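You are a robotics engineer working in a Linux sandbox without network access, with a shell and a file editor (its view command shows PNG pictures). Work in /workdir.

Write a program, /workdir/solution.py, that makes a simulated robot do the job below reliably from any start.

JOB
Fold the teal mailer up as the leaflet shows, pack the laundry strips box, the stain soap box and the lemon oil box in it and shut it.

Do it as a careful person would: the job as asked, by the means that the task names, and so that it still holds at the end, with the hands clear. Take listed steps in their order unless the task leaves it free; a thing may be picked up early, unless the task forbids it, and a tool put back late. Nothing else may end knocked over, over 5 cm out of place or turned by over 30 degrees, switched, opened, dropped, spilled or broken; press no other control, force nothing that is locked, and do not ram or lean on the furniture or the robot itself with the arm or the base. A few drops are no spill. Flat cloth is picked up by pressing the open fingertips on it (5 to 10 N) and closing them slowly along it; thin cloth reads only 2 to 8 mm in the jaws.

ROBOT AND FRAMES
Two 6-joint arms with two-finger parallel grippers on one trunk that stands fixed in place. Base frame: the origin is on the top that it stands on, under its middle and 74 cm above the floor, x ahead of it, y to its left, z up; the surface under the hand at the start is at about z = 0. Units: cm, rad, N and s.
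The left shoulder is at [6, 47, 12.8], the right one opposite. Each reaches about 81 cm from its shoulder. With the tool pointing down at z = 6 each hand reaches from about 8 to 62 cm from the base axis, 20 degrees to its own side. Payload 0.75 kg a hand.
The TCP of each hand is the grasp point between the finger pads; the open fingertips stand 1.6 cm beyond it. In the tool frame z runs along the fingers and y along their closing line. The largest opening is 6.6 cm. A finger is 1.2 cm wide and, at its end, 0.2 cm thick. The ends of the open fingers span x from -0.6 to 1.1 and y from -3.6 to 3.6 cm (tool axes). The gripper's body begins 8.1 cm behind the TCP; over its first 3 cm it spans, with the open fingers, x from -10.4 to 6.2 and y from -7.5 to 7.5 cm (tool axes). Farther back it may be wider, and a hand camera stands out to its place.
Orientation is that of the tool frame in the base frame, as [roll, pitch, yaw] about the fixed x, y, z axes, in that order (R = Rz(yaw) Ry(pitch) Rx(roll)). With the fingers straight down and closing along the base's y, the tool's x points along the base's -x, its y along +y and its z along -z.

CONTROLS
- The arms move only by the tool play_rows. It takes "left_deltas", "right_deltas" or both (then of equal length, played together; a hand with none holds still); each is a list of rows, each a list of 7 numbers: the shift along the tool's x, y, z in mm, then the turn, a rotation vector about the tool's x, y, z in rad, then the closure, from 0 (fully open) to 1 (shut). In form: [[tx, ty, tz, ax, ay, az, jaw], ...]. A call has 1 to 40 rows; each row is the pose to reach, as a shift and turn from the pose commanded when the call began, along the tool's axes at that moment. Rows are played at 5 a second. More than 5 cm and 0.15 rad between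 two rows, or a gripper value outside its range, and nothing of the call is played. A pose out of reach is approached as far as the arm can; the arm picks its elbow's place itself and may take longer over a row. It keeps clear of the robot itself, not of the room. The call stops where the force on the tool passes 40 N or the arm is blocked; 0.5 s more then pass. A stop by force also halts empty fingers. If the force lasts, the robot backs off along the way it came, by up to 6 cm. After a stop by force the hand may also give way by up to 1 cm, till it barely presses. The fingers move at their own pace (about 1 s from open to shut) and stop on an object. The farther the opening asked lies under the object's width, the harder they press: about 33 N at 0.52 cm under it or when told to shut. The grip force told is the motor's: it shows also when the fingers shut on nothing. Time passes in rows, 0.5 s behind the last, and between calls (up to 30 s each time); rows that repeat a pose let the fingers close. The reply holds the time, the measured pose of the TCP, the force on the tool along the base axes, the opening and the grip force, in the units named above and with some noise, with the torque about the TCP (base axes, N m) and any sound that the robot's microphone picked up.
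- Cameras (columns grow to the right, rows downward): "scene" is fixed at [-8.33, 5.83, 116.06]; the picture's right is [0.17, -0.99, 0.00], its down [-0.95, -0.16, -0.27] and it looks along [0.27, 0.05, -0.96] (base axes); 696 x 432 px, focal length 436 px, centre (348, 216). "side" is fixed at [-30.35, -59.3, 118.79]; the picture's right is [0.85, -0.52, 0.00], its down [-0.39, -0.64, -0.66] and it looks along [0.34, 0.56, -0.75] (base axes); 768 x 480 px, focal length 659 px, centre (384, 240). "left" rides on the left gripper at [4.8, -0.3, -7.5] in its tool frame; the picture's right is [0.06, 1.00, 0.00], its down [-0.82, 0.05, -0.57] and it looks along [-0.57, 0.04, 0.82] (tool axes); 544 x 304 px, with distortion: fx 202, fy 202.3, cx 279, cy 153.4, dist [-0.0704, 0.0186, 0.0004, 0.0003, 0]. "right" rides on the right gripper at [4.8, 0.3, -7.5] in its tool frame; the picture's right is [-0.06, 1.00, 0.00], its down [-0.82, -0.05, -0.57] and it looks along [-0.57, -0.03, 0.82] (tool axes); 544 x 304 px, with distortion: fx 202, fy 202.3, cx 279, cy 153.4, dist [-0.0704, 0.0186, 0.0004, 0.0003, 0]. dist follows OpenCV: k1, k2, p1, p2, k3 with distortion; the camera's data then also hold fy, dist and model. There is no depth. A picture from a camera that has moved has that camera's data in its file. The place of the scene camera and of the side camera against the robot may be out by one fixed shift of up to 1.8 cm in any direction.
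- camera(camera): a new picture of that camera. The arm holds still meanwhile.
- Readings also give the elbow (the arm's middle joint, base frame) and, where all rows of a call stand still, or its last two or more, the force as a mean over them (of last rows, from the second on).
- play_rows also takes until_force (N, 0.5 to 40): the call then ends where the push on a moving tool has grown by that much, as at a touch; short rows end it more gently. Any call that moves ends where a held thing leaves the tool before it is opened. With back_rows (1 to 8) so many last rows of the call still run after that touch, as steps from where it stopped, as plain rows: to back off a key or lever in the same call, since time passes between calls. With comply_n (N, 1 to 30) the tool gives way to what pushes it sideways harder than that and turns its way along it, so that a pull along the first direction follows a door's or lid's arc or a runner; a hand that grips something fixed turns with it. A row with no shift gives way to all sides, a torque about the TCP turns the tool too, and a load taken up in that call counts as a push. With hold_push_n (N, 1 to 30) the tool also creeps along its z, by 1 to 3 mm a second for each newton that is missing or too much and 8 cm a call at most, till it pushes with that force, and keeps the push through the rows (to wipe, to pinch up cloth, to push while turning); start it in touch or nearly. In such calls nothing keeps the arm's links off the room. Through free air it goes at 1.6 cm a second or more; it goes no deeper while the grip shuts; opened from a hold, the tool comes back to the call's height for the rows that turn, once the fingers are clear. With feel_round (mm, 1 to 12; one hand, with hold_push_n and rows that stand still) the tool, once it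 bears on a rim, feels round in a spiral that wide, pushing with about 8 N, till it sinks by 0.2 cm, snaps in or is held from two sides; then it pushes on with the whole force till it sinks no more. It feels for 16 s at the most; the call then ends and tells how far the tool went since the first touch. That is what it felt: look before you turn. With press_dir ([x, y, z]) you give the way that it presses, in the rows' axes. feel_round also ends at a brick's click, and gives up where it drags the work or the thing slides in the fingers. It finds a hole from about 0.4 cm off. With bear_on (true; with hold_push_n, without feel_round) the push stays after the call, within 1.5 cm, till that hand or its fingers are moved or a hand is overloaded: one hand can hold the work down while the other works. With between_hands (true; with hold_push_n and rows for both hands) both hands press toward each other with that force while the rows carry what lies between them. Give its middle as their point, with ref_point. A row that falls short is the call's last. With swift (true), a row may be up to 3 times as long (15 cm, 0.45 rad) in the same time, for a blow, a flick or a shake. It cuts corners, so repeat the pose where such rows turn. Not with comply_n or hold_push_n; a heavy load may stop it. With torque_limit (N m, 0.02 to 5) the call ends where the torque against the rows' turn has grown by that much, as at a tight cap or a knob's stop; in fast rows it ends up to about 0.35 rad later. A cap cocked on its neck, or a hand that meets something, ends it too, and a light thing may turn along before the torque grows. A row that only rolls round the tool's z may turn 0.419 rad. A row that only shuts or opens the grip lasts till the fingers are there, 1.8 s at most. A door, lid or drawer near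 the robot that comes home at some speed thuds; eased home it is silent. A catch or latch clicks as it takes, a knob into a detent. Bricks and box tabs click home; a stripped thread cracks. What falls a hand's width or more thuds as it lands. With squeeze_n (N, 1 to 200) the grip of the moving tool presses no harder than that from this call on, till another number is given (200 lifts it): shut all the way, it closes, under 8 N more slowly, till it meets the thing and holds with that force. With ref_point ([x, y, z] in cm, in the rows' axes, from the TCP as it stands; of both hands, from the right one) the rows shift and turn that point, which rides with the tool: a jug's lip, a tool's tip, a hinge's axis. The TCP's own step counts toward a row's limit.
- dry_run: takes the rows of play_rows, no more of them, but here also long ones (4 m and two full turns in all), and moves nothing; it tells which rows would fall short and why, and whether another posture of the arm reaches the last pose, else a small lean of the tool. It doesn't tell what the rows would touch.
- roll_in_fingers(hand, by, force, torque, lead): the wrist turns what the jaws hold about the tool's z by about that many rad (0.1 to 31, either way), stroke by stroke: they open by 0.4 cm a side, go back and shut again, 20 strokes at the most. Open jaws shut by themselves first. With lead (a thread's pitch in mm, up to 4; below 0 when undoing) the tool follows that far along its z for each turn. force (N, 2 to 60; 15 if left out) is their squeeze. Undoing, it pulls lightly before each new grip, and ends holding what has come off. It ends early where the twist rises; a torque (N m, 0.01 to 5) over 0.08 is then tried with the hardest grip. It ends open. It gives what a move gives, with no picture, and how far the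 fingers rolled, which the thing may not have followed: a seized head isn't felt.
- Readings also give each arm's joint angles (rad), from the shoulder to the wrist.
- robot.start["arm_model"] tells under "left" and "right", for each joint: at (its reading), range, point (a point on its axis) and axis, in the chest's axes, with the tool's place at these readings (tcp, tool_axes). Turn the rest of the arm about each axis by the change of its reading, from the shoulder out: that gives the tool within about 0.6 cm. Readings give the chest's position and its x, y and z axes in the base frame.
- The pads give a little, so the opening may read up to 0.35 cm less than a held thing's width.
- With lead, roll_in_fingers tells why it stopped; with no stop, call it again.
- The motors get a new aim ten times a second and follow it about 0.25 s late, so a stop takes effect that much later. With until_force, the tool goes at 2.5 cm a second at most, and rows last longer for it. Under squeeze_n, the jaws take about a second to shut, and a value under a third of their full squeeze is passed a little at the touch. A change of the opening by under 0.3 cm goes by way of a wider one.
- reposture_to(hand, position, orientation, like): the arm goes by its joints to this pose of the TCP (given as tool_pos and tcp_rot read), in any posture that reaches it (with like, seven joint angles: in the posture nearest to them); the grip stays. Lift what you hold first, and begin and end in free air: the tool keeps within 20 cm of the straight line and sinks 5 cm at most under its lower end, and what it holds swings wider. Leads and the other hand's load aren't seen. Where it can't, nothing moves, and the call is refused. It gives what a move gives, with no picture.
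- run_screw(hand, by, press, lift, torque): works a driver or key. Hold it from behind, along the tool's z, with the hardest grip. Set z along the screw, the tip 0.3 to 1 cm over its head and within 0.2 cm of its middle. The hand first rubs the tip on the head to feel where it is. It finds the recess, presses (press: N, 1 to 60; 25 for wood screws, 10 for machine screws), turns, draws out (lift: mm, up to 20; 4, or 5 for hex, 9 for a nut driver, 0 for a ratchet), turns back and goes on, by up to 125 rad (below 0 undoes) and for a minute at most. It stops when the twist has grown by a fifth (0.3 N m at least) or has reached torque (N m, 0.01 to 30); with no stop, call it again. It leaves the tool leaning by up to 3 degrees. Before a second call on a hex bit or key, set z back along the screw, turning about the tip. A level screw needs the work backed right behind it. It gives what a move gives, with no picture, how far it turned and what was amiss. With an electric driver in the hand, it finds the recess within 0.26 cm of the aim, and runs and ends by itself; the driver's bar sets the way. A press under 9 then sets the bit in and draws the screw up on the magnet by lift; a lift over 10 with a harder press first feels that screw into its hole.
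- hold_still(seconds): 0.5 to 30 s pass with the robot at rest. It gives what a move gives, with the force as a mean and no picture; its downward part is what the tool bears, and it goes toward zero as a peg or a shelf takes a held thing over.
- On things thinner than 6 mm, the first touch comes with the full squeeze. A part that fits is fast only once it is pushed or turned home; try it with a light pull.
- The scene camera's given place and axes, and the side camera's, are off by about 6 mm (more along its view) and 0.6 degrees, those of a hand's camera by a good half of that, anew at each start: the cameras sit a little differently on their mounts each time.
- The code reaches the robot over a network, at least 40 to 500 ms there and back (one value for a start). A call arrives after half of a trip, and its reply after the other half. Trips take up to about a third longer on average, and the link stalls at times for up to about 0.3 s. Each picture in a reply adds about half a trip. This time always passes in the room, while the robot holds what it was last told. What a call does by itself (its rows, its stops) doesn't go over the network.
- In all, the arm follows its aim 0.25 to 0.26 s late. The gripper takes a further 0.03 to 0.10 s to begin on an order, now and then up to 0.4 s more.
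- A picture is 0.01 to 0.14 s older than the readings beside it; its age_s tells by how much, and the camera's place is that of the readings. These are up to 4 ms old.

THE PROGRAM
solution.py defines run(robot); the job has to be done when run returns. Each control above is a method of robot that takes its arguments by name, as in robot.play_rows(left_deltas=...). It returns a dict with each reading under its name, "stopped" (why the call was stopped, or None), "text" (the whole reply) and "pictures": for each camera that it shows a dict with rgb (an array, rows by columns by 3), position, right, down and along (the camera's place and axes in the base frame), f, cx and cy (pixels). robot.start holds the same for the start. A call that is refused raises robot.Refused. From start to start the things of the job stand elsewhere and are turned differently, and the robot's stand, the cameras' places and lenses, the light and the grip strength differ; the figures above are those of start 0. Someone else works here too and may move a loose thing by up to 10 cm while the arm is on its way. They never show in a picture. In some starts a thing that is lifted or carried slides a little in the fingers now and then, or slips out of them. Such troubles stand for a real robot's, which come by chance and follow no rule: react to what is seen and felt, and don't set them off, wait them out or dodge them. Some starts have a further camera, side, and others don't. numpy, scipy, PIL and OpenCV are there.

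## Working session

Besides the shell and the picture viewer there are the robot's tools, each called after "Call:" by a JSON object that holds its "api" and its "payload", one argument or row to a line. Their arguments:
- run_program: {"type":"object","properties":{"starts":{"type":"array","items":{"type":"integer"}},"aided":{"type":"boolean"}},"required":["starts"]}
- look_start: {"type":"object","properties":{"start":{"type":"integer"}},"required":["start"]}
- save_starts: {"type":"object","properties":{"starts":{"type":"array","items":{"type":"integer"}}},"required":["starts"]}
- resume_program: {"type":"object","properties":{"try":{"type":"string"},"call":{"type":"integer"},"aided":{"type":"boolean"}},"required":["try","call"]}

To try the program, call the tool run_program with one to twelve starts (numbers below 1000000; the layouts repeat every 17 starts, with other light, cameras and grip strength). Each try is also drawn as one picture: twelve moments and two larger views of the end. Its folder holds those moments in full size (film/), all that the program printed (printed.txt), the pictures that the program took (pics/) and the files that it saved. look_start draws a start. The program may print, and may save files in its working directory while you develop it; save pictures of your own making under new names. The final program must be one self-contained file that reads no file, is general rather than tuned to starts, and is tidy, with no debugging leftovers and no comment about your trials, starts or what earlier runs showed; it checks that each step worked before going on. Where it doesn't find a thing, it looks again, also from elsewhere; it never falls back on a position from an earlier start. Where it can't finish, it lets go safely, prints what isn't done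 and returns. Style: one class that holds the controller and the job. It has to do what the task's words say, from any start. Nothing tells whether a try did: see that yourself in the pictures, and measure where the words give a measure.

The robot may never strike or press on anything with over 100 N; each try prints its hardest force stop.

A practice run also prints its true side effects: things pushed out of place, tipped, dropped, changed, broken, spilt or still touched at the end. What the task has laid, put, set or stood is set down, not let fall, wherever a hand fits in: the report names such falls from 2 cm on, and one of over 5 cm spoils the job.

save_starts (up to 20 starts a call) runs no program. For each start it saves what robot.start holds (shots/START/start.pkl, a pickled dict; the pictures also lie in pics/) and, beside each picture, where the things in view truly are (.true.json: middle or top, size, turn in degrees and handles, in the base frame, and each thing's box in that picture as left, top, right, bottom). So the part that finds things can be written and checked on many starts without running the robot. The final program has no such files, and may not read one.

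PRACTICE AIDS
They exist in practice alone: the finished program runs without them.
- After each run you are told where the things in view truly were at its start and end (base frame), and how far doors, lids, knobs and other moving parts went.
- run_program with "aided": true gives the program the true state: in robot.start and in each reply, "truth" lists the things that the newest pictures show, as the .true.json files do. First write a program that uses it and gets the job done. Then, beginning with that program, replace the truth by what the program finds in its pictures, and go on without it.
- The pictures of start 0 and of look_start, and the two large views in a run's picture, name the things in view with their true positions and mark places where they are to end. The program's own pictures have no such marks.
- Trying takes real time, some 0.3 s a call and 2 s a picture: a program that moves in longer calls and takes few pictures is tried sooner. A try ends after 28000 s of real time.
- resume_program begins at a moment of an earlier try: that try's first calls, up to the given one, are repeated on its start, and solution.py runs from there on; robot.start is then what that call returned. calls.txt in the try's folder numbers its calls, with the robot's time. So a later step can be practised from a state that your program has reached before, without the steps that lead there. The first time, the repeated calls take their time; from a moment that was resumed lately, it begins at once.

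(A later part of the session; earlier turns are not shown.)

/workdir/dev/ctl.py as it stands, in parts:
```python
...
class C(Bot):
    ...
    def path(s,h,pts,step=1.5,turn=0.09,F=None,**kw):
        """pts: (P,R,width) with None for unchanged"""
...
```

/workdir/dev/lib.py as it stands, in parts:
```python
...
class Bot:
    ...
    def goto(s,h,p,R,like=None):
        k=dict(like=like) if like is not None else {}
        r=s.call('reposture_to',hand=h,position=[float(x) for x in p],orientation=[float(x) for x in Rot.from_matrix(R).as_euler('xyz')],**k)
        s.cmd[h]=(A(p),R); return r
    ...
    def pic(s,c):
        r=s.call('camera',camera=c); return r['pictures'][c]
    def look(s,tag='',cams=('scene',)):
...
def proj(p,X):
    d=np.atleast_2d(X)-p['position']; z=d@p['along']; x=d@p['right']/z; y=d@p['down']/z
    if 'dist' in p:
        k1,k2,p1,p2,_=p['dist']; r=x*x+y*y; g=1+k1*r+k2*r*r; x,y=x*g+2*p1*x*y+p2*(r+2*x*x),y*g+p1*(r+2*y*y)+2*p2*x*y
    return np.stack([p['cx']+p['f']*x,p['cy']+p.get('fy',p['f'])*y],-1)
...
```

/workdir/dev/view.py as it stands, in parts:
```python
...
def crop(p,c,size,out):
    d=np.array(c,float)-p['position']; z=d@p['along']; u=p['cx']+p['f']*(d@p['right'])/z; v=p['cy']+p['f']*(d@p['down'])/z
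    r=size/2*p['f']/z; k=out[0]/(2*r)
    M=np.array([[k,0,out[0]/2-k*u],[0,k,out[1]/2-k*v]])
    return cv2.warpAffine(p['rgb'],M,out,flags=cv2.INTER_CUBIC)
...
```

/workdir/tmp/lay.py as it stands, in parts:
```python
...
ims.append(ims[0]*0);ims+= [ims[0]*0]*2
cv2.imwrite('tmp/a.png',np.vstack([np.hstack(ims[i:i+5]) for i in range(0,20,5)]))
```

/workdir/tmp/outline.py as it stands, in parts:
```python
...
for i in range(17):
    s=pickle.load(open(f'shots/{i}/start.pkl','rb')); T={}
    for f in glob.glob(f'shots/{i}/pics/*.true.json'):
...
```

View /workdir/start0/pics/000_scene.png

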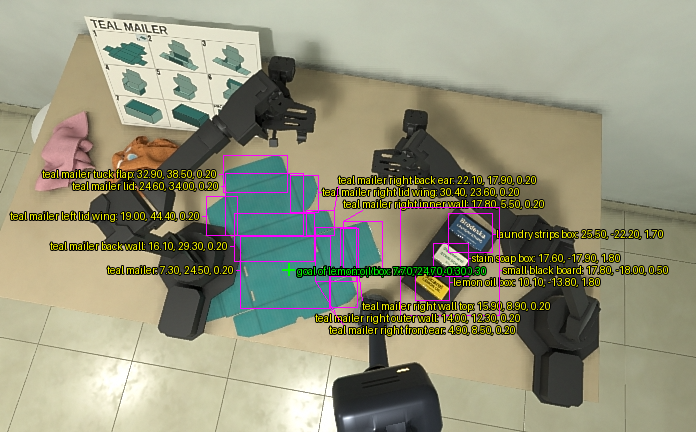

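```bash
cd /workdir; cat > tmp/sheet.py <<'E'
import sys,pickle,json,glob; sys.path.insert(0,'dev')
from lib import *
T=[]
for i in range(17):
    s=pickle.load(open(f'shots/{i}/start.pkl','rb')); p=s['pictures']['scene']
    xs=np.arange(75,-20,-0.35); ys=np.arange(75,-60,-0.35); X=np.stack([*np.meshgrid(xs,ys,indexing='ij'),np.zeros((len(xs),len(ys)))],-1)
    uv=proj(p,X.reshape(-1,3)).reshape(len(xs),len(ys),2).astype(np.float32)
    im=cv2.remap(p['rgb'][:,:,::-1],uv[...,0]-.5,uv[...,1]-.5,cv2.INTER_LINEAR).copy(); cv2.putText(im,str(i)+(' s' if 'side' in s['pictures'] else ''),(4,18),0,.6,(0,0,255),2)
    for x in range(0,70,20):
        for y in range(-40,70,20): cv2.circle(im,(int((75-y)/.35),int((75-x)/.35)),2,(0,0,255) if x==0 and y==0 else (255,0,0),-1)
    T.append(im); print(i,p['position'],p['f'],p['rgb'].shape,list(s['pictures']),s['pictures'].get('side',{}).get('position'))
T.append(T[0]*0);T.append(T[0]*0);T.append(T[0]*0)
cv2.imwrite('tmp/a.png',np.vstack([np.hstack(T[i:i+4]) for i in range(0,20,4)]))
E
python tmp/sheet.py; ls shots/0 shots/0/pics; python -c "
import json;d=json.load(open('shots/0/pics/000_scene.true.json'));print(type(d));
for t in (d if isinstance(d,list) else d['things']): print(t)" | cut -c1-420 | head -30
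```

```text
0 [ -8.33   5.83 116.06] 436.1 (432, 696, 3) ['scene', 'right', 'left', 'side'] [-30.35 -59.3  118.79]
1 [ 47.42  30.77 100.87] 388.1 (432, 696, 3) ['scene', 'right', 'left', 'side'] [ 35.78 -85.73 101.01]
2 [-10.67  24.67 120.42] 523.4 (432, 696, 3) ['scene', 'right', 'left', 'side'] [ -9.13 -35.05 102.9 ]
3 [-17.72  -2.06 113.81] 468.9 (432, 696, 3) ['scene', 'right', 'left', 'side'] [-49.2  -35.58  75.93]
4 [ -9.14 -11.66 109.21] 358.6 (432, 696, 3) ['scene', 'right', 'left', 'side'] [-55.2  -91.33 132.36]
5 [-21.58   2.82 153.34] 559.5 (432, 696, 3) ['scene', 'right', 'left', 'side'] [-35.39 105.59 128.52]
6 [ -9.5   29.83 123.16] 515.7 (432, 696, 3) ['scene', 'right', 'left', 'side'] [-76.82 -52.54 158.1 ]
7 [-16.52  -4.73 117.49] 450.2 (432, 696, 3) ['scene', 'right', 'left', 'side'] [-69.8  -89.44 139.25]
8 [-53.38 -79.29  93.77] 593.5 (432, 696, 3) ['scene', 'right', 'left', 'side'] [ -16.73 -130.21  115.24]
9 [ -2.91 -41.29 106.25] 378.7 (432, 696, 3) ['scene', 'right', 'left', 'side'] [-75.1  -97.64 128.23]
10 [  4.14   0.45 114.87] 336.0 (432, 696, 3) ['scene', 'right', 'left', 'side'] [-11.19  82.06  92.29]
11 [ -9.36  -7.33 112.48] 337.0 (432, 696, 3) ['scene', 'right', 'left', 'side'] [ -73.57 -109.55  102.81]
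12 [-75.03 -65.28 155.15] 593.5 (432, 696, 3) ['scene', 'right', 'left', 'side'] [  8.73 -52.44  98.16]
13 [ -4.5  -15.7  117.94] 299.9 (432, 696, 3) ['scene', 'right', 'left', 'side'] [-49.81 -88.98  85.24]
14 [  4.5   16.15 124.11] 467.1 (432, 696, 3) ['scene', 'right', 'left', 'side'] [ 13.21 119.8   74.6 ]
15 [-13.96  -1.95 117.67] 373.4 (432, 696, 3) ['scene', 'right', 'left', 'side'] [-31.45 -73.65 112.  ]
16 [-31.77 -54.68  71.16] 507.3 (432, 696, 3) ['scene', 'right', 'left', 'side'] [ -61.9  -111.84  109.21]
shots/0:
pics
start.pkl

shots/0/pics:
000_left.json
000_left.png
000_left.true.json
000_right.json
000_right.png
000_right.true.json
000_scene.json
000_scene.png
000_scene.true.json
000_side.json
000_side.png
000_side.true.json
<class 'dict'>
{'name': 'teal mailer', 'centre': [7.3, 24.5, 0.2], 'size': [20.6, 12.8, 0.3], 'yaw': -61.0, 'tilt': 0, 'foot_top_z': [0.0, 0.3], 'box': [240, 236, 330, 308]}
{'name': 'laundry strips box', 'centre': [25.5, -22.2, 1.7], 'size': [10.0, 5.4, 1.6], 'yaw': -119.0, 'tilt': 0, 'foot_top_z': [0.9, 2.5], 'box': [448, 213, 492, 252]}
{'name': 'teal mailer inside', 'top': [7.7, 24.7, 0.3], 'size': [16.2, 10.1], 'yaw': -61.0}
{'name': 'stain soap box', 'centre': [17.6, -17.9, 1.8], 'size': [7.8, 4.8, 1.7], 'yaw': -119.0, 'tilt': 0, 'foot_top_z': [0.9, 2.6], 'box': [433, 243, 468, 276]}
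{'name': 'lemon oil box', 'centre': [10.1, -13.8, 1.8], 'size': [8.2, 3.6, 1.7], 'yaw': -119.0, 'tilt': 0, 'foot_top_z': [0.9, 2.6], 'box': [415, 269, 449, 300]}
{'name': 'teal mailer right inner wall', 'centre': [17.8, 5.5, 0.2], 'handles': [[19.1, 3.1, 0.2]], 'moves': 'turns', 'axis': [-0.88, -0.48, 0.0], 'pivot': [16.1, 8.6, 0.2], 'now': 0.0, 'shut_open': [90.0, 0.0], 'box': [343, 221, 382, 270]}
{'name': 'teal mailer right wall top', 'centre': [15.9, 8.9, 0.2], 'moves': 'turns', 'axis': [-0.88, -0.48, 0.0], 'pivot': [15.7, 9.2, 0.2], 'now': 0.0, 'shut_open': [90.0, 0.0], 'box': [340, 228, 358, 271]}
{'name': 'teal mailer right lid wing', 'centre': [30.4, 23.6, 0.2], 'handles': [[32.9, 21.8, 0.2]], 'moves': 'turns', 'axis': [-0.88, -0.48, 0.0], 'pivot': [28.9, 25.8, 0.2], 'now': 0.0, 'shut_open': [90.0, 0.0], 'box': [290, 175, 318, 212]}
{'name': 'small black board', 'centre': [17.8, -18.0, 0.5], 'size': [14.0, 26.0, 0.9], 'yaw': -119.0, 'tilt': 0, 'foot_top_z': [0.0, 0.9], 'box': [400, 207, 499, 315]}
{'name': 'teal mailer right outer wall', 'centre': [14.0, 12.3, 0.2], 'moves': 'turns', 'axis': [-0.88, -0.48, 0.0], 'pivot': [12.3, 15.4, 0.2], 'now': 0.0, 'shut_open': [90.0, 0.0], 'box': [315, 227, 356, 281]}
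{'name': 'teal mailer right back ear', 'centre': [22.1, 17.9, 0.2], 'handles': [[22.9, 15.7, 0.2]], 'moves': 'turns', 'axis': [-0.88, -0.48, 0.0], 'pivot': [20.9, 20.5, 0.2], 'now': 0.0, 'shut_open': [90.0, 0.0], 'box': [306, 210, 334, 235]}
{'name': 'teal mailer lid', 'centre': [24.6, 34.0, 0.2], 'moves': 'turns', 'axis': [0.48, -0.88, 0.0], 'pivot': [19.2, 31.0, 0.2], 'now': -0.0, 'shut_open': [90.0, 0.0], 'box': [225, 173, 303, 235]}
{'name': 'teal mailer tuck flap', 'centre': [32.9, 38.5, 0.2], 'handles': [[35.0, 39.7, 0.2]], 'moves': 'turns', 'axis': [0.48, -0.88, 0.0], 'pivot': [30.1, 37.0, 0.2], 'now': -0.0, 'shut_open': [90.0, 0.0], 'box': [223, 155, 287, 192]}
{'name': 'teal mailer back wall', 'centre': [16.1, 29.3, 0.2], 'moves': 'turns', 'axis': [0.48, -0.88, 0.0], 'pivot': [12.9, 27.6, 0.2], 'now': -0.0, 'shut_open': [90.0, 0.0], 'box': [234, 213, 314, 261]}
{'name': 'teal mailer right front ear', 'centre': [4.9, 8.5, 0.2], 'handles': [[6.4, 6.6, 0.2]], 'moves': 'turns', 'axis': [-0.88, -0.48, 0.0], 'pivot': [3.4, 10.9, 0.2], 'now': -0.0, 'shut_open': [90.0, 0.0], 'box': [329, 276, 357, 307]}
{'name': 'teal mailer left lid wing', 'centre': [19.0, 44.4, 0.2], 'handles': [[18.8, 47.4, 0.2]], 'moves': 'turns', 'axis': [0.88, 0.48, 0.0], 'pivot': [20.1, 42.0, 0.2], 'now': 0.0, 'shut_open': [90.0, 0.0], 'box': [206, 196, 237, 235]}
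```

View /workdir/tmp/a.png

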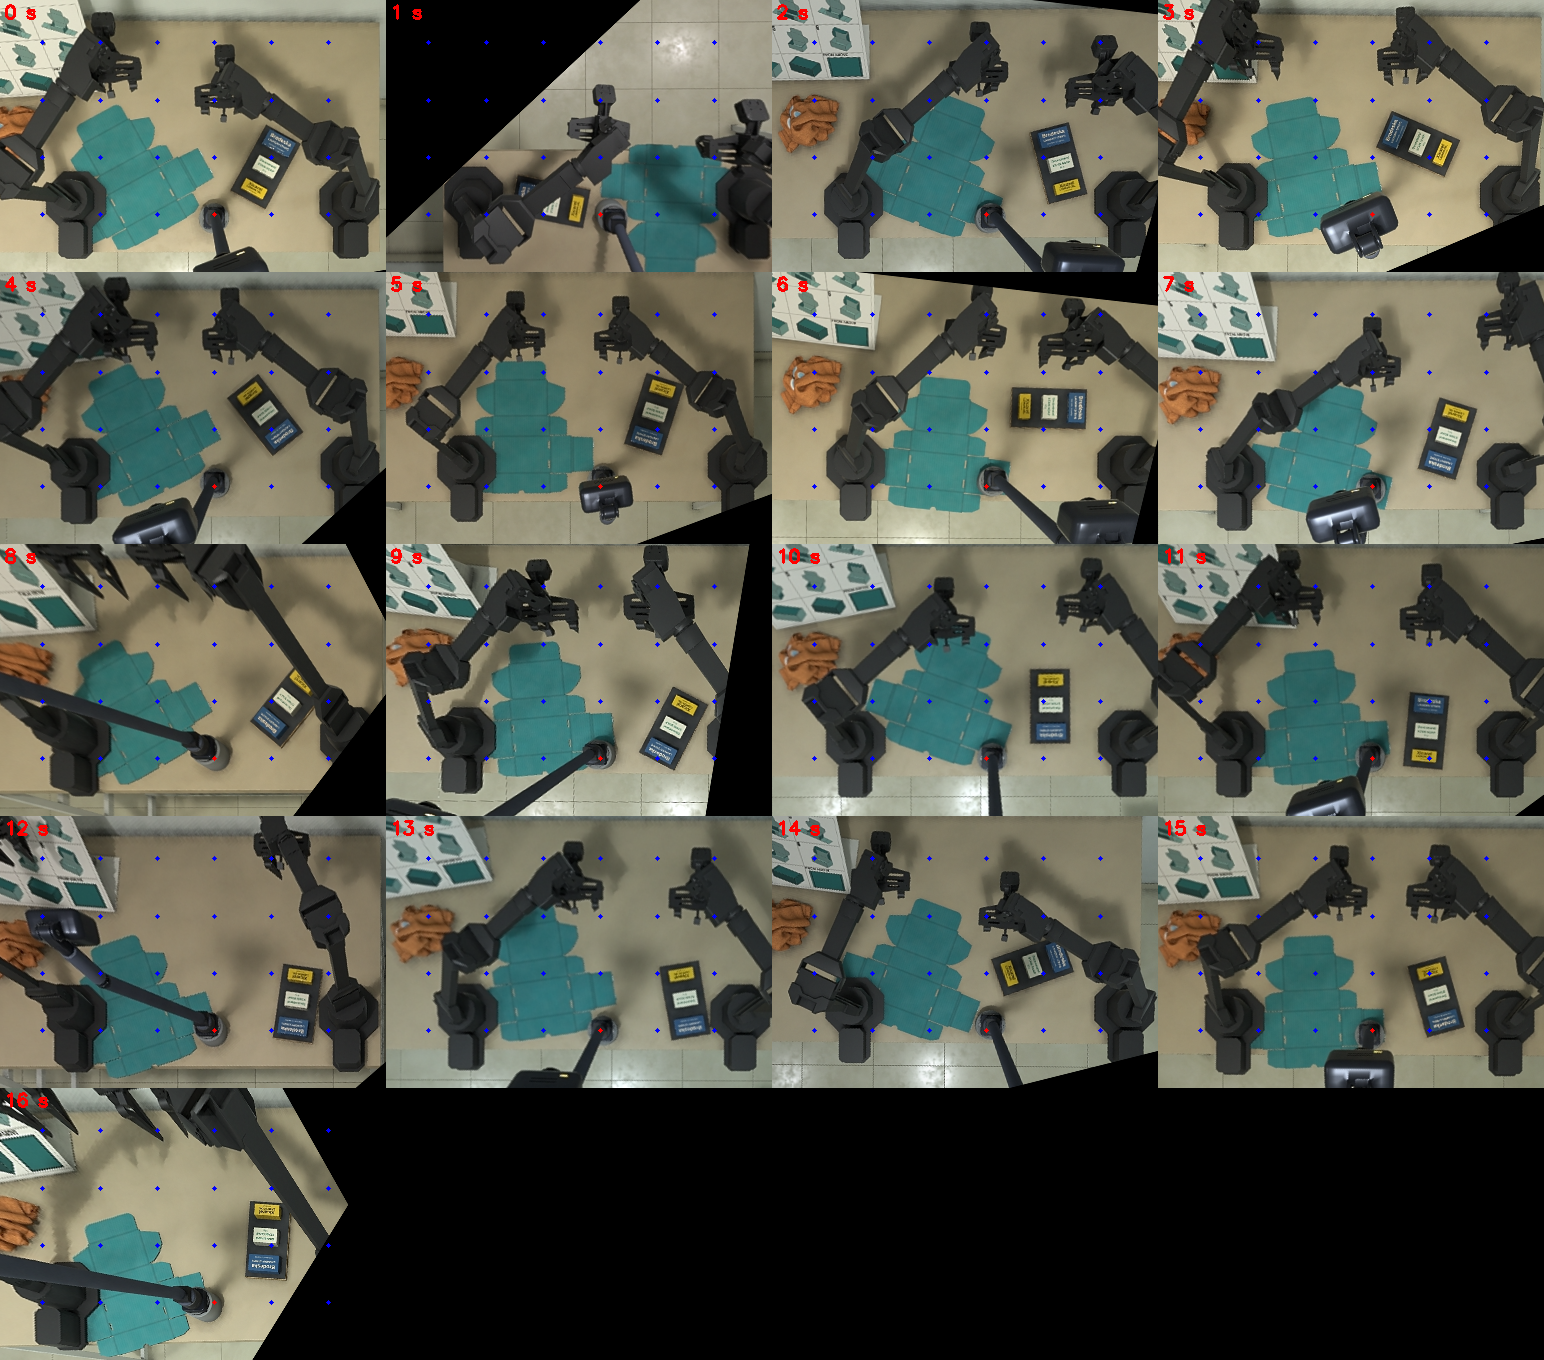

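```bash
cd /workdir; cat dev/old1.py; ls runs/030_start2; for r in 005 019 030 032 034; do echo "== $r"; cat runs/${r}_start2/log.txt | cut -c1-170 | head -40; done
```

```text
from ctl import *
def edge(b,h,H,d,Lp,slant=0,t0=1.9,top=55,cl=1.5,f=10):
    """H hinge point (u,v), d outward"""
    b.frame_m(); M=b.M; H=b.W(*H,0.15); d=M@A(*d,0); ax=np.cross(d,UP)
    z=rv(d*rad(slant))@-UP; R=min((frame(z,s*d) for s in(1,-1)),key=lambda R:abs(ik(h,H,R)[5])); R=rv(-ax*rad(t0))@R
    zc=0.6*abs(np.sin(rad(slant)))+0.15+0.15
    P=H+d*(Lp+0.3-3.3); P[2]=zc
    b.go(h,P+5*UP,R,6.6); b.to(h,P+0.8*UP); b.to(h,P,F=A(0,0,-f),step=0.3); b.ts(h,'down'); b.look('down',(h,))
    dz=b.now(h)[0][2]-P[2]; P=P-d*0.4
    b.path(h,[(P,R,6.6-cl)]*3,F=A(0,0,-f)); b.ts(h,'shut'); b.log(b.last[h+'_gripper_force'])
    t=0
    for th in(9,18,33,top):
        b.path(h,[(H+rv(ax*rad(a))@(P-H),rv(ax*rad(a))@R) for a in np.arange(t+3,th+.1,3)],F=A(0,0,-f)); t=th; b.ts(h,f'{th}'); b.log(b.last[h+'_gripper_force']); b.look(f'{th}',(h,))
        if b.last[h+'_gripper_force']<2: b.to(h,b.aim[h][0]+4*UP); return False
    b.path(h,[(H+rv(ax*rad(a))@(P-H)+UP*dz,rv(ax*rad(a))@R) for a in np.arange(top,top-28,-4)]); b.to(h,w=6.6)
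    b.by(h,-b.aim[h][1][:,2]*6); b.look('rel',(h,'scene')); return True
def pinchfold(b,h,H0,d0,name,tops,Lp=6.9,r=3.5,slant=0):
    def setup():
        b.look('rest',(h,)); b.frame_m(); M=b.M; H=b.W(*H0,0.15); d=M@A(*d0,0); ax=np.cross(d,UP)
        z=rv(UP*rad(slant))@-d; R0=min((frame(z,s*UP) for s in(1,-1)),key=lambda R:abs(ik(h,H,rv(ax*1.5)@R)[5]))
        return H,d,ax,z,R0,b.T['teal mailer '+name]['now']
    first=True
    for top in tops:
        H,d,ax,z,R0,th=setup()
        at=lambda th,r=r:(H+rv(ax*rad(th))@(d*r)+0.1*UP,rv(ax*rad(th))@R0)
        if th<42:
            t=46; R=at(t)[1]; n=rv(ax*rad(t))@UP; E=at(th,Lp)[0]+n*0.7; zt=R[:,2]
            if first: b.go(h,E-zt*3+3*UP,R,2.6)
            b.to(h,E-zt*1.5,R,2.6); b.to(h,E+zt*2.5); b.path(h,[(*at(t,Lp-2.5),0)]); b.jaws(h,0); rr=Lp-2.5
        else: t=th; rr=r; b.to(h,*at(th,rr)); b.jaws(h,0)
        first=False
        b.path(h,[at(x,rr) for x in np.linspace(t,top,12)[1:]]); b.ts(h,f'top{top}'); b.log(b.last[h+'_wrist_torque']); b.look(f'top{top}',('scene',))
        th=0.7*(top-25)+4
        b.path(h,[at(t,rr) for t in np.linspace(top,th,6)[1:]]); b.jaws(h,3.5)
    b.to(h,*at(th,9)); setup()
def go(b):
    pinchfold(b,'left',(-3,-6.4),(0,-1),'front wall',(90,105,120,135))
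    b.call('hold_still',seconds=30); b.look('wait',('left',))
calls.txt
film
film.png
log.txt
pics
printed.txt
shots.pkl
solution.py
state.pkl
== 005
3  l p [18.59 17.17  2.6 ] err [ 0.32 -0.26  0.6 ] rerr [-0.75 -0.57  0.05] F [-0.3 -0.6  2.2] w 6.61
time_s: 6.7
left_tool_pos: [18.64, 17.11, 1.86]
left_tcp_rot: [-3.129, 0.016, 2.768]
left_force: [-2.2, 2.8, 14.3]
left_mean force: [-0.67, 0.64, 5.75]
left_wrist_torque: [-0.17, 0.2, -0.09]
left_grip_width: 6.54
left_gripper_force: 0.0
left_joint angles: [1.173, 0.126, 0.0, 2.173, -0.003, 0.822, 0.801]
left_elbow: [9.66, 38.02, 41.86]
right_tool_pos: [29.96, -24.8, 24.8]
right_tcp_rot: [-3.133, -0.007, 3.14]
right_force: [2.3, 2.8, 1.3]
right_mean force: [2.72, 2.54, 1.55]
right_wrist_torque: [-0.07, 0.05, -0.01]
right_grip_width: 6.62
right_gripper_force: 0.2
right_joint angles: [0.749, -0.099, 0.0, 1.62, -0.002, 1.634, 0.749]
right_elbow: [8.15, -45.22, 43.16]
left joints allow a turn about the tool's z of: [3.84, -2.269]
chest position: [-0.0, -0.01, 12.8]
chest axes: [[1.0, 0.0, 0.0001], [0.0, 1.0, 0.0001], [-0.0001, -0.0001, 1.0]]
4  l p [18.64 17.11  1.86] err [ 0.37 -0.32 -0.14] rerr [-1.   -0.59 -0.41] F [-2.2  2.8 14.3] w 6.54
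5  l p [32.5  13.35  1.84] err [-0.5  -0.65 -0.16] rerr [-1.13 -0.27 -1.93] F [-4.6  2.8  7.1] w 6.57
6  l p [32.89 14.13 10.12] err [-0.11  0.13 -1.88] rerr [ 0.49  0.92 -0.32] F [ 0.3 -0.3 -2.1] w 6.57
7 dragged M ([24.0, 15.6, 0.2], -105.0, 0) Ro=0 Lt=0 Lo=0 F=0 B=-0 Lid=0 Tk=0 eRB=0 eLB=0 wR=0 wL=0
8  l p [34.86  8.16 21.08] err [-0.14  0.16 -0.92] rerr [1.11 0.7  0.21] F [-2.9  3.3 -1.1] w 6.57
9  r p [35.03 -3.19 18.68] err [ 0.03 -0.19 -0.32] rerr [-0.29  0.35 -0.03] F [0.5 0.2 2.1] w 6.62
10 f M ([24.0, 15.6, 0.2], -105.0, 0) Ri=0 Rt=0 Ro=0 Lo=0 B=-0 Lid=0 Tk=0 eRB=0 eLB=0 wR=0 wL=0
12 f M ([24.0, 15.6, 0.2], -105.0, 0) Ri=0 Rt=0 Ro=0 Lo=0 B=-0 Lid=0 Tk=0 eRB=0 eLB=0 wR=0 wL=0
12  l p [34.86  8.06 21.23] err [-0.14  0.06 -0.77] rerr [ 0.77  0.69 -0.08] F [-0.4  0.5  0.2] w 0.0
13  l p [34.98  8.01 21.2 ] err [-0.02  0.01 -0.8 ] rerr [ 0.91  0.51 -0.21] F [-1.4  1.3 -1.2] w 6.55
14 f M ([24.0, 15.6, 0.2], -105.0, 0) Ri=0 Rt=0 Ro=0 Lo=0 B=-0 Lid=0 Tk=0 eRB=0 eLB=0 wR=0 wL=0
16 f M ([24.0, 15.6, 0.2], -105.0, 0) Ri=0 Rt=0 Ro=0 Lo=0 B=-0 Lid=0 Tk=0 eRB=0 eLB=0 wR=0 wL=0
18 f M ([24.0, 15.6, 0.2], -105.0, 0) Ri=0 Rt=0 Ro=0 Lo=0 B=-0 Lid=0 Tk=0 eRB=0 eLB=0 wR=0 wL=0
18  r p [34.94 -3.14 18.4 ] err [-0.06 -0.14 -0.6 ] rerr [-0.46  0.35  0.2 ] F [1.  0.1 0.9] w 3.3
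== 019
1 start M ([24.2, 15.4, 0.2], -104.0, 0) 
{'H': (-3, -6.4), 'Lp': 6.9, 'f': 14, 'cl': 1.2, 't0': 1.5}
4 down l uvz [ -3.32 -10.39   0.38] err [-0.32 -0.09  0.08] r [-0.2  0.7  0.5] F [-6. -6. 30.] w 6.53
5 down M ([24.2, 15.4, 0.2], -104.0, 0) 
6 shut l uvz [ -3.03 -10.08   0.39] err [-0.03 -0.18  0.09] r [ 0.1  0.3 -0. ] F [-7. -7. 21.] w 5.88
16.7
7 9 l uvz [-3.03 -9.87  0.81] err [-0.03 -0.04 -0.04] r [ 0.2  0.1 -0.1] F [-4. -3. 15.] w 5.29
0.1
8 9 M ([24.6, 15.0, 0.2], -105.0, 0) 
10 again M ([24.6, 15.0, 0.2], -105.0, 0) 
{'H': (0, -6.4), 'Lp': 6.05, 'f': 14, 'cl': 1.3, 't0': 1.5}
14 down l uvz [-0.32 -9.65  0.53] err [-0.32 -0.2   0.23] r [-0.2  0.5 -0. ] F [-7. -4. 38.] w 6.61
15 down M ([24.6, 15.0, 0.2], -105.0, 0) 
16 shut l uvz [-0.01 -9.76  0.48] err [-0.01 -0.71  0.18] r [-0.7  0.5 -1.5] F [-10.  -9.  28.] w 5.45
4.2
17 9 l uvz [ 0.15 -9.4   0.8 ] err [ 0.15 -0.41  0.09] r [-0.   0.1 -0.5] F [-5. -7. 19.] w 5.16
0.1
18 9 M ([25.1, 14.5, 0.2], -104.0, 0) 
20 again M ([25.2, 14.5, 0.2], -105.0, 0) 
{'H': (-3, -6.4), 'Lp': 6.9, 'f': 14, 'cl': 1.2, 't0': 2.6}
24 down l uvz [ -3.28 -10.47   0.33] err [-0.28 -0.17  0.03] r [-0.2  0.7  0.7] F [-7. -6. 29.] w 6.48
25 down M ([25.2, 14.5, 0.2], -105.0, 0) 
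26 shut l uvz [ -2.98 -10.13   0.33] err [ 0.02 -0.23  0.03] r [0.1 0.3 0.2] F [-6. -7. 17.] w 5.85
15.7
27 9 l uvz [ -3.02 -10.05   0.98] err [-0.02 -0.22  0.14] r [0.1 0.3 0.1] F [-5. -6. 18.] w 5.82
16.4
28 9 M ([25.7, 14.0, 0.2], -105.0, 0) F=9
29 18 l uvz [-3.   -9.87  1.56] err [-0.   -0.19  0.19] r [0.  0.1 0.1] F [-5. -6. 20.] w 5.82
16.7
30 18 M ([25.7, 14.0, 0.2], -105.0, 0) F=18
31 33 l uvz [-3.04 -9.39  2.51] err [-0.04 -0.14  0.33] r [-0.   0.2 -0.2] F [-6. -7. 22.] w 5.84
15.9
32 33 M ([25.7, 14.0, 0.2], -105.0, 0) F=33
33 55 l uvz [-3.11 -8.34  3.56] err [-0.11 -0.01  0.49] r [-0.2 -0.4 -0. ] F [-7. -5. 25.] w 5.84
15.6
34 55 M ([25.7, 14.0, 0.2], -105.0, 0) F=54
39 rel M ([25.9, 13.8, 0.2], -105.0, 0) F=20
  STOPPED 42 play_rows stopped in row 5 (left hand): the force on the tool passed its limit at 40 N (the readings are from after the stop); the commanded pose is now the 
44 top90 l uvz [-2.41 -5.11  4.57] err [0.59 1.29 1.92] r [ 2.7 -2.7 -0.4] F [-6. -2. 25.] w 0.25
[0.31, -0.62, -0.08]
== 030
2 start M [22.1, 14.4] -103.0  F=56 B=58
8 free M [23.0, 14.2] -103.0  
  hold 1.6 (32, 0, 120)
11 hold r uvz [7.21 2.57 0.31] err [ 0.21  0.07 -0.24] r [-0.  -0.5  0. ] F [ 3.  1. 14.] w 0.0
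17  l uvz [-0.1  -1.58  3.19] err [-0.1  -0.08 -0.1 ] r [-0.2 -0.1 -0.1] F [-1. -3.  1.] w 3.78
19 140 M [23.0, 14.3] -103.0  F=27
20  l uvz [ 0.15 -0.81  2.42] err [0.05 0.05 0.01] r [0.1 0.1 0.1] F [-1. -2.  1.] w 3.78
22 155 M [23.0, 14.3] -103.0  
23  l uvz [ 0.3  -0.37  1.88] err [0.2  0.23 0.12] r [ 0.4 -0.4  0. ] F [-1. -1.  1.] w 3.78
25 165 M [23.0, 14.3] -103.0  
26  l uvz [ 0.27 -0.35  1.25] err [0.17 0.11 0.13] r [ 0.2 -0.4 -0.3] F [-0. -1.  4.] w 3.81
28 174 M [23.0, 14.3] -103.0  
34 end M [22.9, 14.2] -103.0  
== 032
2 start M [25.1, 13.4] -113.0  eLF=-2 B=59 F=77 Ro=-4 Rt=10
  hold 1.3 (32, 0, 320)
5 hold r uvz [7.21 2.72 0.34] err [ 0.21  0.22 -0.21] r [ 0.4 -0.6  0.1] F [ 5. -1. 24.] w 0.0
9  l uvz [ 0.27 -3.73  4.02] err [ 0.27 -0.18 -0.  ] r [-0.5 -0.2 -0.4] F [-1. -5.  3.] w 0.01
11 130 M [25.1, 13.5] -113.0  F=132 Ro=0 Rt=-0 eRF=-13
12  l uvz [ 0.37 -3.02  3.36] err [ 0.28 -0.41  0.21] r [-0.5 -0.1 -0.2] F [ -6. -11.  11.] w 0.01
14 145 M [25.1, 13.5] -113.0  eLF=-20 F=144 eRF=-22
15  l uvz [ 0.35 -2.58  2.74] err [ 0.26 -0.56  0.51] r [-0.4 -0.3 -0.4] F [-11. -16.  21.] w 0.01
17 158 M [25.1, 13.5] -113.0  eLF=-56 F=156 eRF=-56
18  l uvz [ 0.35 -2.29  2.11] err [ 0.26 -0.56  0.67] r [-0.5 -0.5 -0.4] F [-14. -21.  28.] w 0.01
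20 168 M [25.1, 13.5] -113.0  eLF=-79 F=162 eRF=-79
  STOPPED 21 play_rows stopped in row 2 (left hand): the force on the tool passed its limit at 45 N (the readings are from after the stop); the commanded pose is now the 
21  l uvz [ 0.41 -2.25  2.28] err [0. 0. 0.] r [0. 0. 0.] F [-3. -4. 10.] w 0.01
23 177 M [25.2, 13.4] -113.0  eLF=-75 F=160 eRF=-75
30 end M [26.8, 12.7] -115.0  eLF=-39 F=93
== 034
2 start M [31.4, 13.0] -88.0  Lt=1 eLF=36 eLB=85 B=55 F=92
11 moved M [27.3, 11.2] -90.0  Lid=-2 B=56 F=91 eRF=26 eRB=80
15 holdF l uvz [-7.   -7.32  4.47] err [-0.   -0.03  0.12] r [ 0.1 -0.2 -0.5] F [3. 1. 8.] w 0.17
17 ear r uvz [ 6.28 -5.07  3.68] err [0.23 0.59 0.1 ] r [ 0.2  0.2 -0.3] F [ 7. -1.  0.] w 0.0
18 ear M [27.4, 11.2] -90.0  F=78 eRF=162
26 done M [27.5, 11.0] -90.0  Lid=1 F=93
31 holdF r uvz [ 7.01 -7.28  4.35] err [ 0.01  0.01 -0.01] r [-0.3 -0.   0. ] F [-7.  2.  5.] w 0.18
34 ear l uvz [-6.17 -5.42  3.55] err [-0.12  0.24 -0.03] r [ 0.3  0.2 -0.3] F [-4. -0. -0.] w 0.0
35 ear M [27.4, 10.9] -90.0  eLF=161 B=56 F=78 eRF=83
43 done M [27.6, 11.1] -90.0  eLF=83 F=92
47 down l uvz [-21.87  -0.39   0.31] err [-0.08 -0.39  0.01] r [-0.7  0.3 -0. ] F [-4. -6. 30.] w 6.59
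grip 16.3
49 top 0.1 l uvz [-20.32   0.45   3.39] err [-0.14  0.45  0.69] r [ 0.5 -0.9  0.5] F [-3.  1. 22.] w 5.21
53 rel M [27.3, 10.6] -90.0  Li=14 Lt=-1 Lid=-1 eLF=81
56 lifted M [27.3, 10.6] -90.0  Lid=1
```

```bash
cd /workdir; sed -n 1,12p runs/030_start2/calls.txt | cut -c1-300; echo ...; sed -n 44,86p runs/030_start2/calls.txt | cut -c1-200; tail -3 runs/049_start2/calls.txt | cut -c1-200
```

```text
1 1.4 s play_rows
2 4.3 s play_rows
3 5.5 s play_rows
4 6.7 s play_rows
5 10.5 s play_rows
6 12.0 s play_rows
7 12.0 s camera
8 12.3 s camera
9 14.2 s reposture_to
10 15.4 s play_rows
11 16.5 s play_rows
12 16.6 s camera
...
44 46.6 s play_rows
45 46.9 s camera
46 47.0 s camera
47 48.6 s play_rows
48 51.1 s reposture_to
49 53.3 s play_rows
50 54.2 s play_rows
51 55.6 s play_rows
52 57.0 s play_rows
53 57.1 s camera
54 58.9 s play_rows
55 61.0 s reposture_to
56 62.3 s play_rows
57 63.5 s play_rows
58 67.1 s play_rows
59 67.2 s camera
60 67.3 s camera
61 69.3 s play_rows
62 69.3 s camera
63 69.5 s camera
64 71.1 s play_rows
65 71.1 s camera
66 71.2 s camera
67 75.7 s play_rows
68 77.6 s reposture_to
69 78.8 s play_rows
70 78.9 s camera
71 80.1 s play_rows
72 80.1 s camera
73 86.6 s play_rows
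74 86.7 s camera
75 87.1 s camera
76 87.5 s camera
77 87.6 s camera
78 88.8 s play_rows
79 90.0 s play_rows
80 92.0 s play_rows
81 94.8 s reposture_to
82 94.9 s camera
83 95.0 s camera
84 97.4 s reposture_to
85 98.7 s play_rows
86 99.9 s play_rows
509 599.7 s hold_still
510 599.8 s camera
511 599.9 s camera
```

```bash
cd /workdir; for r in 020 021 022 023 024 025 026 027 028 029 031; do echo "== $r"; grep -v "^\[" runs/${r}_start2/log.txt | grep -E " M |uvz" | cut -c1-110 | awk 'NR<=14' | sed 's/err.*F \[/F [/' ; done | head -130
```

```text
== 020
1 rest M ([25.8, 13.9, 0.2], -104.0, 0) F=21
8 top90 l uvz [-2.84 -6.41  4.78] F [-2. -2.  0.] w 0.19
9 top90 M ([26.0, 13.4, 0.5], -105.0, 2) F=85 B=2
12 rest M ([25.8, 13.9, 0.2], -104.0, 0) F=41
17 top105 l uvz [-2.91 -5.17  4.66] F [-2. -3.  0.] w 0.19
18 top105 M ([26.1, 13.5, 0.3], -104.0, 1) F=102 B=1
21 rest M ([26.0, 14.0, 0.2], -104.0, 0) F=51
24 top120 l uvz [-2.95 -4.6   3.34] F [-2. -3.  0.] w 0.23
25 top120 M ([26.2, 13.4, 0.3], -105.0, 1) F=118 B=1
28 rest M ([26.0, 13.7, 0.2], -104.0, 0) F=59
31 top135 l uvz [-2.97 -3.93  2.76] F [-2. -3.  1.] w 0.18
32 top135 M ([26.2, 13.3, 0.2], -105.0, 1) F=133
36 rest M ([26.1, 13.5, 0.2], -104.0, 0) F=68
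38 wait M ([26.1, 13.5, 0.2], -104.0, 0) F=68
== 021
2 start M ([25.8, 13.9, 0.2], -104.0, 0) F=21
8 pinched M ([26.2, 13.6, 0.2], -103.0, 0) F=57
12 hold r uvz [ 0.21 10.08  0.27] F [ 8. -3. 14.] w 0.0
13 35 l uvz [-3.09 -5.36 11.33] F [-4. -4. -1.] w 0.19
13  r uvz [ 0.22 10.2   0.28] F [ 6. -2. 14.] w 0.0
15 35 M ([27.2, 13.2, 3.7], -103.0, 33) F=44 B=32
16 70 l uvz [-3.24  1.95 16.39] F [-5. -6.  2.] w 0.2
16  r uvz [ 0.22 10.33  0.27] F [ 5. -1. 13.] w 0.0
18 70 M ([30.3, 12.5, 6.1], -102.0, 68) F=26 B=68
19 108 l uvz [-3.51 11.44 16.48] F [-7. -9.  2.] w 0.18
19  r uvz [ 0.21 10.42  0.25] F [ 5. -1. 13.] w 0.0
21 108 M ([34.4, 11.5, 6.3], -102.0, 106) F=4 B=106
24 left M ([34.6, 11.0, 6.4], -102.0, 104) F=4 B=104
25  l uvz [-3.1  15.11 15.07] F [-2. -4.  5.] w 0.2
== 022
2 start M ([25.8, 13.9, 0.2], -104.0, 0) F=21
8 130 M ([26.2, 13.5, 0.2], -104.0, 0) F=129
11 rest M ([25.7, 13.6, 0.2], -105.0, 0) F=65
15 130 dwell M ([25.9, 13.3, 0.2], -105.0, 0) F=129
18 rest M ([25.7, 13.6, 0.2], -105.0, 0) F=66
22  l uvz [-2.95 -0.37  2.56] F [-2. -2.  1.] w 5.8
24 top145 M ([29.5, 12.2, 0.2], -107.0, 0) F=79
27 rest M ([29.2, 12.3, 0.2], -107.0, 0) F=72
31  l uvz [-2.87  0.24  1.95] F [-2. -4.  1.] w 5.84
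33 top158 M ([33.4, 11.1, 0.2], -111.0, 0) F=80
36 rest M ([32.7, 11.3, 0.2], -111.0, 0) F=72
40  l uvz [-2.9   0.54  1.04] F [-1. -4.  1.] w 5.84
42 top172 M ([37.0, 10.1, 0.2], -120.0, 0) F=81
45 rest M ([36.2, 10.4, 0.2], -120.0, 0) F=71
== 023
2 start M ([25.8, 13.9, 0.2], -104.0, 0) F=21
8 pinched M ([27.0, 13.0, 0.2], -103.0, 0) F=53
12 hold r uvz [ 1.01 10.04  0.27] F [ 3.  1. 12.] w 0.0
16  l uvz [-2.17 10.87 16.49] F [-6. -4. 29.] w 0.37
17 128 M ([34.4, 10.8, 6.5], -101.0, 93) F=37 B=93
18  l uvz [-2.15 10.33 13.69] F [-5. -6. 24.] w 1.61
19 140 M ([33.2, 11.1, 6.5], -101.0, 82) F=86 B=82
22 down M ([28.6, 12.2, 0.2], -100.0, 0) F=52 B=43
23  l uvz [-1.16 -3.88  4.7 ] F [-1.  4. 18.] w 0.23
25 120 M ([28.5, 11.2, 0.2], -100.0, 0) F=119 B=43
26  l uvz [-1.35 -3.62  3.64] F [ 0.  2. 14.] w 0.23
28 138 M ([27.5, 11.5, 0.2], -101.0, 0) F=138 B=42 eRF=-3 eLF=-3
34 end M ([28.7, 10.8, 0.2], -99.0, 0) eLF=-1
== 024
2 start M ([25.8, 13.9, 0.2], -104.0, 0) F=21
9 pinched M ([21.7, 15.0, 0.1], -103.0, 0) F=56
13 hold r uvz [ 8.2  16.74  0.31] F [ 3. -0. 13.] w 0.0
14  l uvz [ 2.02  1.5  16.59] F [-6. -7.  4.] w 0.2
16 70 M ([25.6, 13.8, 6.1], -102.0, 66) F=25 B=66
17  l uvz [ 1.68  9.61 17.32] F [-6. -4.  6.] w 0.2
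19 100 M ([29.1, 13.1, 6.5], -102.0, 99) Ro=1 F=4 B=99
20  l uvz [ 1.46 14.67 15.51] F [-5. -3.  4.] w 0.2
22 120 M ([31.2, 12.6, 5.8], -102.0, 120) F=-5 B=119
25  l uvz [ 1.79 16.83 14.06] F [-3. -5.  4.] w 0.19
26 130 M ([32.0, 12.1, 5.2], -103.0, 129) F=-9 B=129
27  l uvz [ 1.75 19.   12.29] F [-5. -5.  8.] w 0.18
28 142 M ([32.8, 11.9, 4.6], -103.0, 140) Ro=-2 Lo=-2 F=-12 B=137 Lid=2
31 down M ([22.1, 14.5, 0.2], -103.0, 0) F=57 B=58
== 025
3 start M ([22.3, 14.1, 0.2], -103.0, 0) eLF=-1
7 hold l uvz [-5.49 -0.05  0.81] F [-8. -6. 23.] w 0.0
9 ear r uvz [13.65  6.47  4.13] F [ 1.  0. -1.] w 0.0
10 ear M ([22.5, 13.9, 0.2], -102.0, 0) F=70 B=56 eLF=-1 eRB=44
13 ear r uvz [ 6.36 -5.09  3.93] F [ 7.  0. -2.] w 0.0
14 ear M ([22.5, 13.9, 0.2], -102.0, 0) F=59 B=59 eRF=149 eLF=-2 eRB=19
20 done M ([22.5, 13.9, 0.2], -102.0, 0) eLF=-2
23 hold r uvz [5.6  1.15 0.51] F [ 3.  1. 17.] w 0.0
25 ear l uvz [-6.43  6.8   3.99] F [-3. -2.  0.] w 0.0
26 ear M ([22.5, 14.0, 0.2], -102.0, 0) F=68 B=56 eRF=78 eRB=19 eLB=159
29 ear l uvz [-13.85  -9.4    3.37] F [ 1. -0.  3.] w 0.0
30 ear M ([22.5, 14.0, 0.2], -102.0, 0) F=70 B=53 eRF=76 eLF=4 eRB=19
36 done M ([22.4, 13.9, 0.2], -102.0, 0) eLF=1 eLB=82
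== 026
1 start M ([25.6, 13.7, 0.2], -99.0, 0) eLF=-2 eLB=73 wL=40
10 moved M ([25.6, 13.7, 0.2], -99.0, 0) eLF=-2 eLB=73 wL=40
14 hold l uvz [-4.96  0.07  0.81] F [-7. -4. 21.] w 0.0
16 ear r uvz [11.1   5.2   5.15] F [ 6. -2. -0.] w 0.0
17 ear M ([25.6, 13.6, 0.2], -99.0, 0) F=54 B=53 eLF=-2 eRB=80 eLB=73
22 done M ([25.5, 13.6, 0.2], -99.0, 0) eLF=-2 eLB=73 wL=40
25 hold r uvz [5.05 0.02 0.51] F [ 2. -1. 17.] w 0.0
27 ear l uvz [-6.33 -5.49  3.96] F [-3. -2. -1.] w 0.0
28 ear M ([26.2, 13.4, 0.2], -101.0, 0) F=53 B=55 eRF=-1 eLF=-4 eRB=39 eLB=72
33 done M ([26.1, 13.4, 0.2], -101.0, 0) eLF=-4 eLB=72 wL=40
== 027
1 start M [22.3, 14.1] -103.0  F=70 B=52 eLF=-1
10 moved M [26.9, 10.9] -91.0  
14 hold l uvz [-5.11 -0.04  0.81] F [-10.  -5.  21.] w 0.0
16 ear r uvz [6.37 6.73 4.  ] F [ 6. -4. -1.] w 0.0
17 ear M [27.0, 10.8] -91.0  eRB=151
20 ear r uvz [ 6.44 -5.19  3.89] F [ 6. -2.  0.] w 0.0
21 ear M [27.0, 10.8] -91.0  F=60 eRB=77 eRF=146
26 done M [27.0, 10.8] -91.0  
29 hold r uvz [5.55 1.41 0.53] F [ 4.  2. 16.] w 0.0
31 ear l uvz [-6.44  6.84  4.01] F [-4. -2. -0.] w 0.0
32 ear M [26.9, 10.9] -91.0  F=72 B=54 eLB=160 eRF=75
35 ear l uvz [-6.47 -5.32  3.89] F [-4. -1. -0.] w 0.0
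36 ear M [26.9, 11.0] -91.0  F=74 eLF=155 eLB=83 eRF=73
41 done M [26.6, 11.0] -92.0  eLF=79
== 028
1 start M [26.6, 10.9] -91.0  F=73 B=54 eRB=77 eRF=73 eLB=82 eLF=78
5 down l uvz [-21.95  -0.31   0.35] F [-5. -7. 31.] w 6.53
7 top 6.5 l uvz [-19.97   0.33   3.64] F [-7. -5. 30.] w 5.39
11 rel M [26.2, 10.2] -93.0  F=68 Li=20 Lt=-1
13 lifted M [26.2, 10.2] -93.0  
16 hold r uvz [ 4.3  -0.06  0.28] F [ 2.  1. 16.] w 0.0
20  l uvz [-17.63   0.1    9.5 ] F [-1. -1. -2.] w 1.08
22 sw M [26.3, 10.3] -93.0  Li=52 Lt=12 Lo=29
23  l uvz [-10.13   0.11   9.53] F [-3. -2.  1.] w 6.55
25 sw M [26.3, 10.3] -93.0  F=67 eLF=85 Li=60 Lo=79
26  l uvz [-6.39  0.06  9.5 ] F [ 1. -4. 32.] w 4.73
28 sw M [26.3, 10.3] -93.0  B=55 eLB=104 eLF=106 Li=58 Lo=96
29  l uvz [-5.58  0.1   9.49] F [-2. -2.  4.] w 4.65
31 sw M [26.3, 10.3] -93.0  F=64 B=56 eLB=116 eLF=128 Li=48 Lt=9 Lo=103
== 029
```

```bash
cd /workdir; python tmp/cal2.py; cat > tmp/pick.py <<'E'
import sys,pickle,glob,numpy as np,cv2
sys.path.insert(0,'dev'); from view import crop
T=[]
for r,i in eval(sys.argv[1]):
    S=pickle.load(open(glob.glob(f'runs/{r:03d}_*')[0]+'/shots.pkl','rb')); tag,cam,p,tr,last=S[i]
    c=np.array(tr['teal mailer']['centre'])+[4,0,4] if 'teal mailer' in tr else [28,12,4]
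    im=crop(p,c,60,(544,400)) if cam in('scene','side') else cv2.copyMakeBorder(p['rgb'],48,48,0,0,0)
    im=im[:,:,::-1].copy(); cv2.putText(im,f'{r} {i} {tag} {cam}',(4,16),0,.5,(0,0,255),1); T.append(im)
while len(T)%3: T.append(T[0]*0)
cv2.imwrite('tmp/a.png',np.vstack([np.hstack(T[i:i+3]) for i in range(0,len(T),3)]))
E
python - <<'E'
import pickle,glob
for r in(24,34,40,43,46,48):
    S=pickle.load(open(glob.glob(f'/workdir/runs/{r:03d}_*')[0]+'/shots.pkl','rb')); print(r,' '.join(f'{i}:{s[0]}/{s[1][:2]}' for i,s in enumerate(S)))
E
```

```text
left off rms pos [0.12 0.23 0.1 ] rot [0.3  0.18 0.23] max 0.45
    off [ 1.01  0.38 -1.19 -0.83  3.04  0.32] cam [-0.42  0.18  1.12] [-0.39 -0.07 -0.02] base [] flex [] tilt []
left base rms pos [0.07 0.19 0.1 ] rot [0.28 0.17 0.22] max 0.36
    off [ 0.45 -0.29 -0.35 -0.91  2.91 -0.18] cam [-0.38  0.11  0.93] [-0.38 -0.05 -0.01] base [ 0.58 -0.08 -0.2 ] flex [] tilt []
left base+flex rms pos [0.07 0.18 0.1 ] rot [0.29 0.16 0.22] max 0.35
    off [ 0.44 -0.39 -0.54 -0.89  2.88 -0.19] cam [-0.38  0.12  0.88] [-0.36 -0.03 -0.01] base [ 0.58 -0.09 -0.25] flex [ 0.    0.01  0.07 -0.27 -0.16 -0.03] tilt []
left base+flex+tilt rms pos [0.07 0.18 0.08] rot [0.29 0.15 0.22] max 0.36
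    off [ 0.44 -0.51 -0.16 -1.04  2.99 -0.16] cam [-0.38  0.12  0.85] [-0.3  -0.03 -0.01] base [ 0.62 -0.06 -0.32] flex [ 0.    0.01 -0.06 -0.34 -0.19 -0.05] tilt [ 0.24 -0.11]
right off rms pos [0.12 0.19 0.09] rot [0.21 0.17 0.24] max 0.34
    off [ 1.02  0.38 -0.57 -2.06 -0.79  0.6 ] cam [ 0.17 -0.04 -0.42] [-0.26 -0.19  0.04] base [] flex [] tilt []
right base rms pos [0.1  0.19 0.09] rot [0.19 0.18 0.23] max 0.37
    off [ 0.87  0.06 -0.05 -2.03 -0.95  0.46] cam [ 0.18 -0.05 -0.43] [-0.23 -0.2   0.03] base [-0.08  0.22 -0.01] flex [] tilt []
right base+flex rms pos [0.1  0.19 0.09] rot [0.19 0.19 0.23] max 0.37
    off [ 0.88 -0.21 -0.36 -2.03 -0.91  0.47] cam [ 0.18 -0.05 -0.46] [-0.24 -0.21  0.04] base [-0.06  0.25 -0.07] flex [ 0.    0.02  0.1  -0.2  -0.15 -0.07] tilt []
right base+flex+tilt rms pos [0.09 0.19 0.09] rot [0.19 0.18 0.23] max 0.36
    off [ 0.94 -0.51 -0.28 -1.92 -0.9   0.52] cam [ 0.18 -0.07 -0.47] [-0.25 -0.21  0.04] base [ 0.01  0.23 -0.09] flex [ 0.    0.02  0.08 -0.32 -0.16 -0.06] tilt [-0.32 -0.04]
24 0:start/le 1:start/sc 2:pinched/sc 3:70/si 4:70/sc 5:100/si 6:100/sc 7:120/si 8:120/sc 9:130/si 10:142/si 11:down/si 12:down/sc 13:120/si 14:120/sc 15:138/si 16:138/sc 17:end/si 18:end/sc
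34 0:start/si 1:start/sc 2:moved/sc 3:ear/sc 4:done/sc 5:done/si 6:ear/sc 7:done/sc 8:done/si 9:rel/le 10:lifted/sc 11:lifted/si
40 0:start/si 1:start/le 2:sw/si 3:sw/le 4:sw/si 5:sw/le 6:sw/si 7:sw/le 8:sw/si 9:sw/le 10:shut/si 11:shut/le 12:open/si 13:open/le 14:end/si 15:end/le
43 0:start/si 1:start/sc 2:open/si 3:open/ri 4:out/si 5:out/ri 6:free/si 7:free/sc 8:moved/sc 9:moved/si 10:ear/sc 11:ear/sc 12:ears/si 13:ears/sc 14:tilt/si 15:tilt/ri 16:under/si 17:under/ri 18:sw/si 19:sw/ri 20:sw/si 21:sw/ri 22:sw/si 23:sw/ri 24:sw/si 25:sw/ri 26:sw/si 27:sw/ri 28:sw/si 29:sw/ri 30:sw/si 31:sw/ri 32:shut/si 33:shut/ri 34:drag/si 35:drag/ri 36:open/si 37:open/ri 38:end/si 39:end/sc
46 0:start/si 1:start/sc 2:moved/sc 3:moved/si 4:twist/si 5:twist/le 6:twist/si 7:twist/le 8:twist/si 9:twist/le 10:free/si 11:free/le 12:at/si 13:at/sc 14:at/si 15:at/sc 16:wing/si 17:wing/le 18:wing/si 19:wing/le 20:wing/si 21:wing/le 22:wing/si 23:wing/le 24:shut/si 25:free/si 26:free/le 27:at/si 28:at/sc
48 0:start/si 1:start/sc 2:moved/sc 3:moved/si 4:wing/si 5:wing/ri 6:wing/si 7:wing/ri 8:wing/si 9:wing/ri 10:wing/si 11:wing/ri 12:shut/si 13:free/si 14:free/ri 15:end/si 16:end/sc 17:shut/si 18:shut/le 19:shut/si 20:shut/le 21:shut/si 22:shut/le 23:shut/si 24:shut/le 25:shut/si 26:shut/le 27:shut/si 28:shut/le 29:shut/si 30:shut/le 31:press/si 32:free/si 33:free/le
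```

```bash
cd /workdir; python tmp/pick.py "[(24,0),(24,10),(34,4),(34,5),(43,7),(43,39),(48,15),(48,16),(48,14)]"; cat tmp/cal.py | head -30
```

```text
import sys,glob; sys.path.insert(0,'dev')
from vis import *
from view import latest
d=latest(); print(d); S=pickle.load(open(d+'/shots.pkl','rb')); out=[]; T=[]
tr={}
for s in S: tr.update(s[3])
c,a=true_pose(tr); print(c,deg(a),S[0][3]['teal mailer']['centre'])
for tag,cam,p,_,l in S[1:]:
    x,n,e,sd,obs=fit_cam(p,c,a)
    P=A(l[cam+'_tool_pos']); R=Rot.from_euler('xyz',l[cam+'_tcp_rot']).as_matrix()
    dP=p['position']+x[:3]+rv(x[3:])@(P-p['position'])-P
    print(cam[0],n,'%.2f'%e,'dTCP',dP,'tool',R.T@dP,'rot',deg(R.T@x[3:]),'sd %.2f %.2f'%(sd[:3].max(),deg(sd[3:].max())))
    out.append((cam,p,l,x,n,e,obs)); T.append(draw(moved(p,x),c,a))
pickle.dump(out,open('tmp/cal.pkl','wb'))
cv2.imwrite('tmp/a.png',np.vstack([np.hstack(T[i:i+3]) for i in(0,22)]))
```

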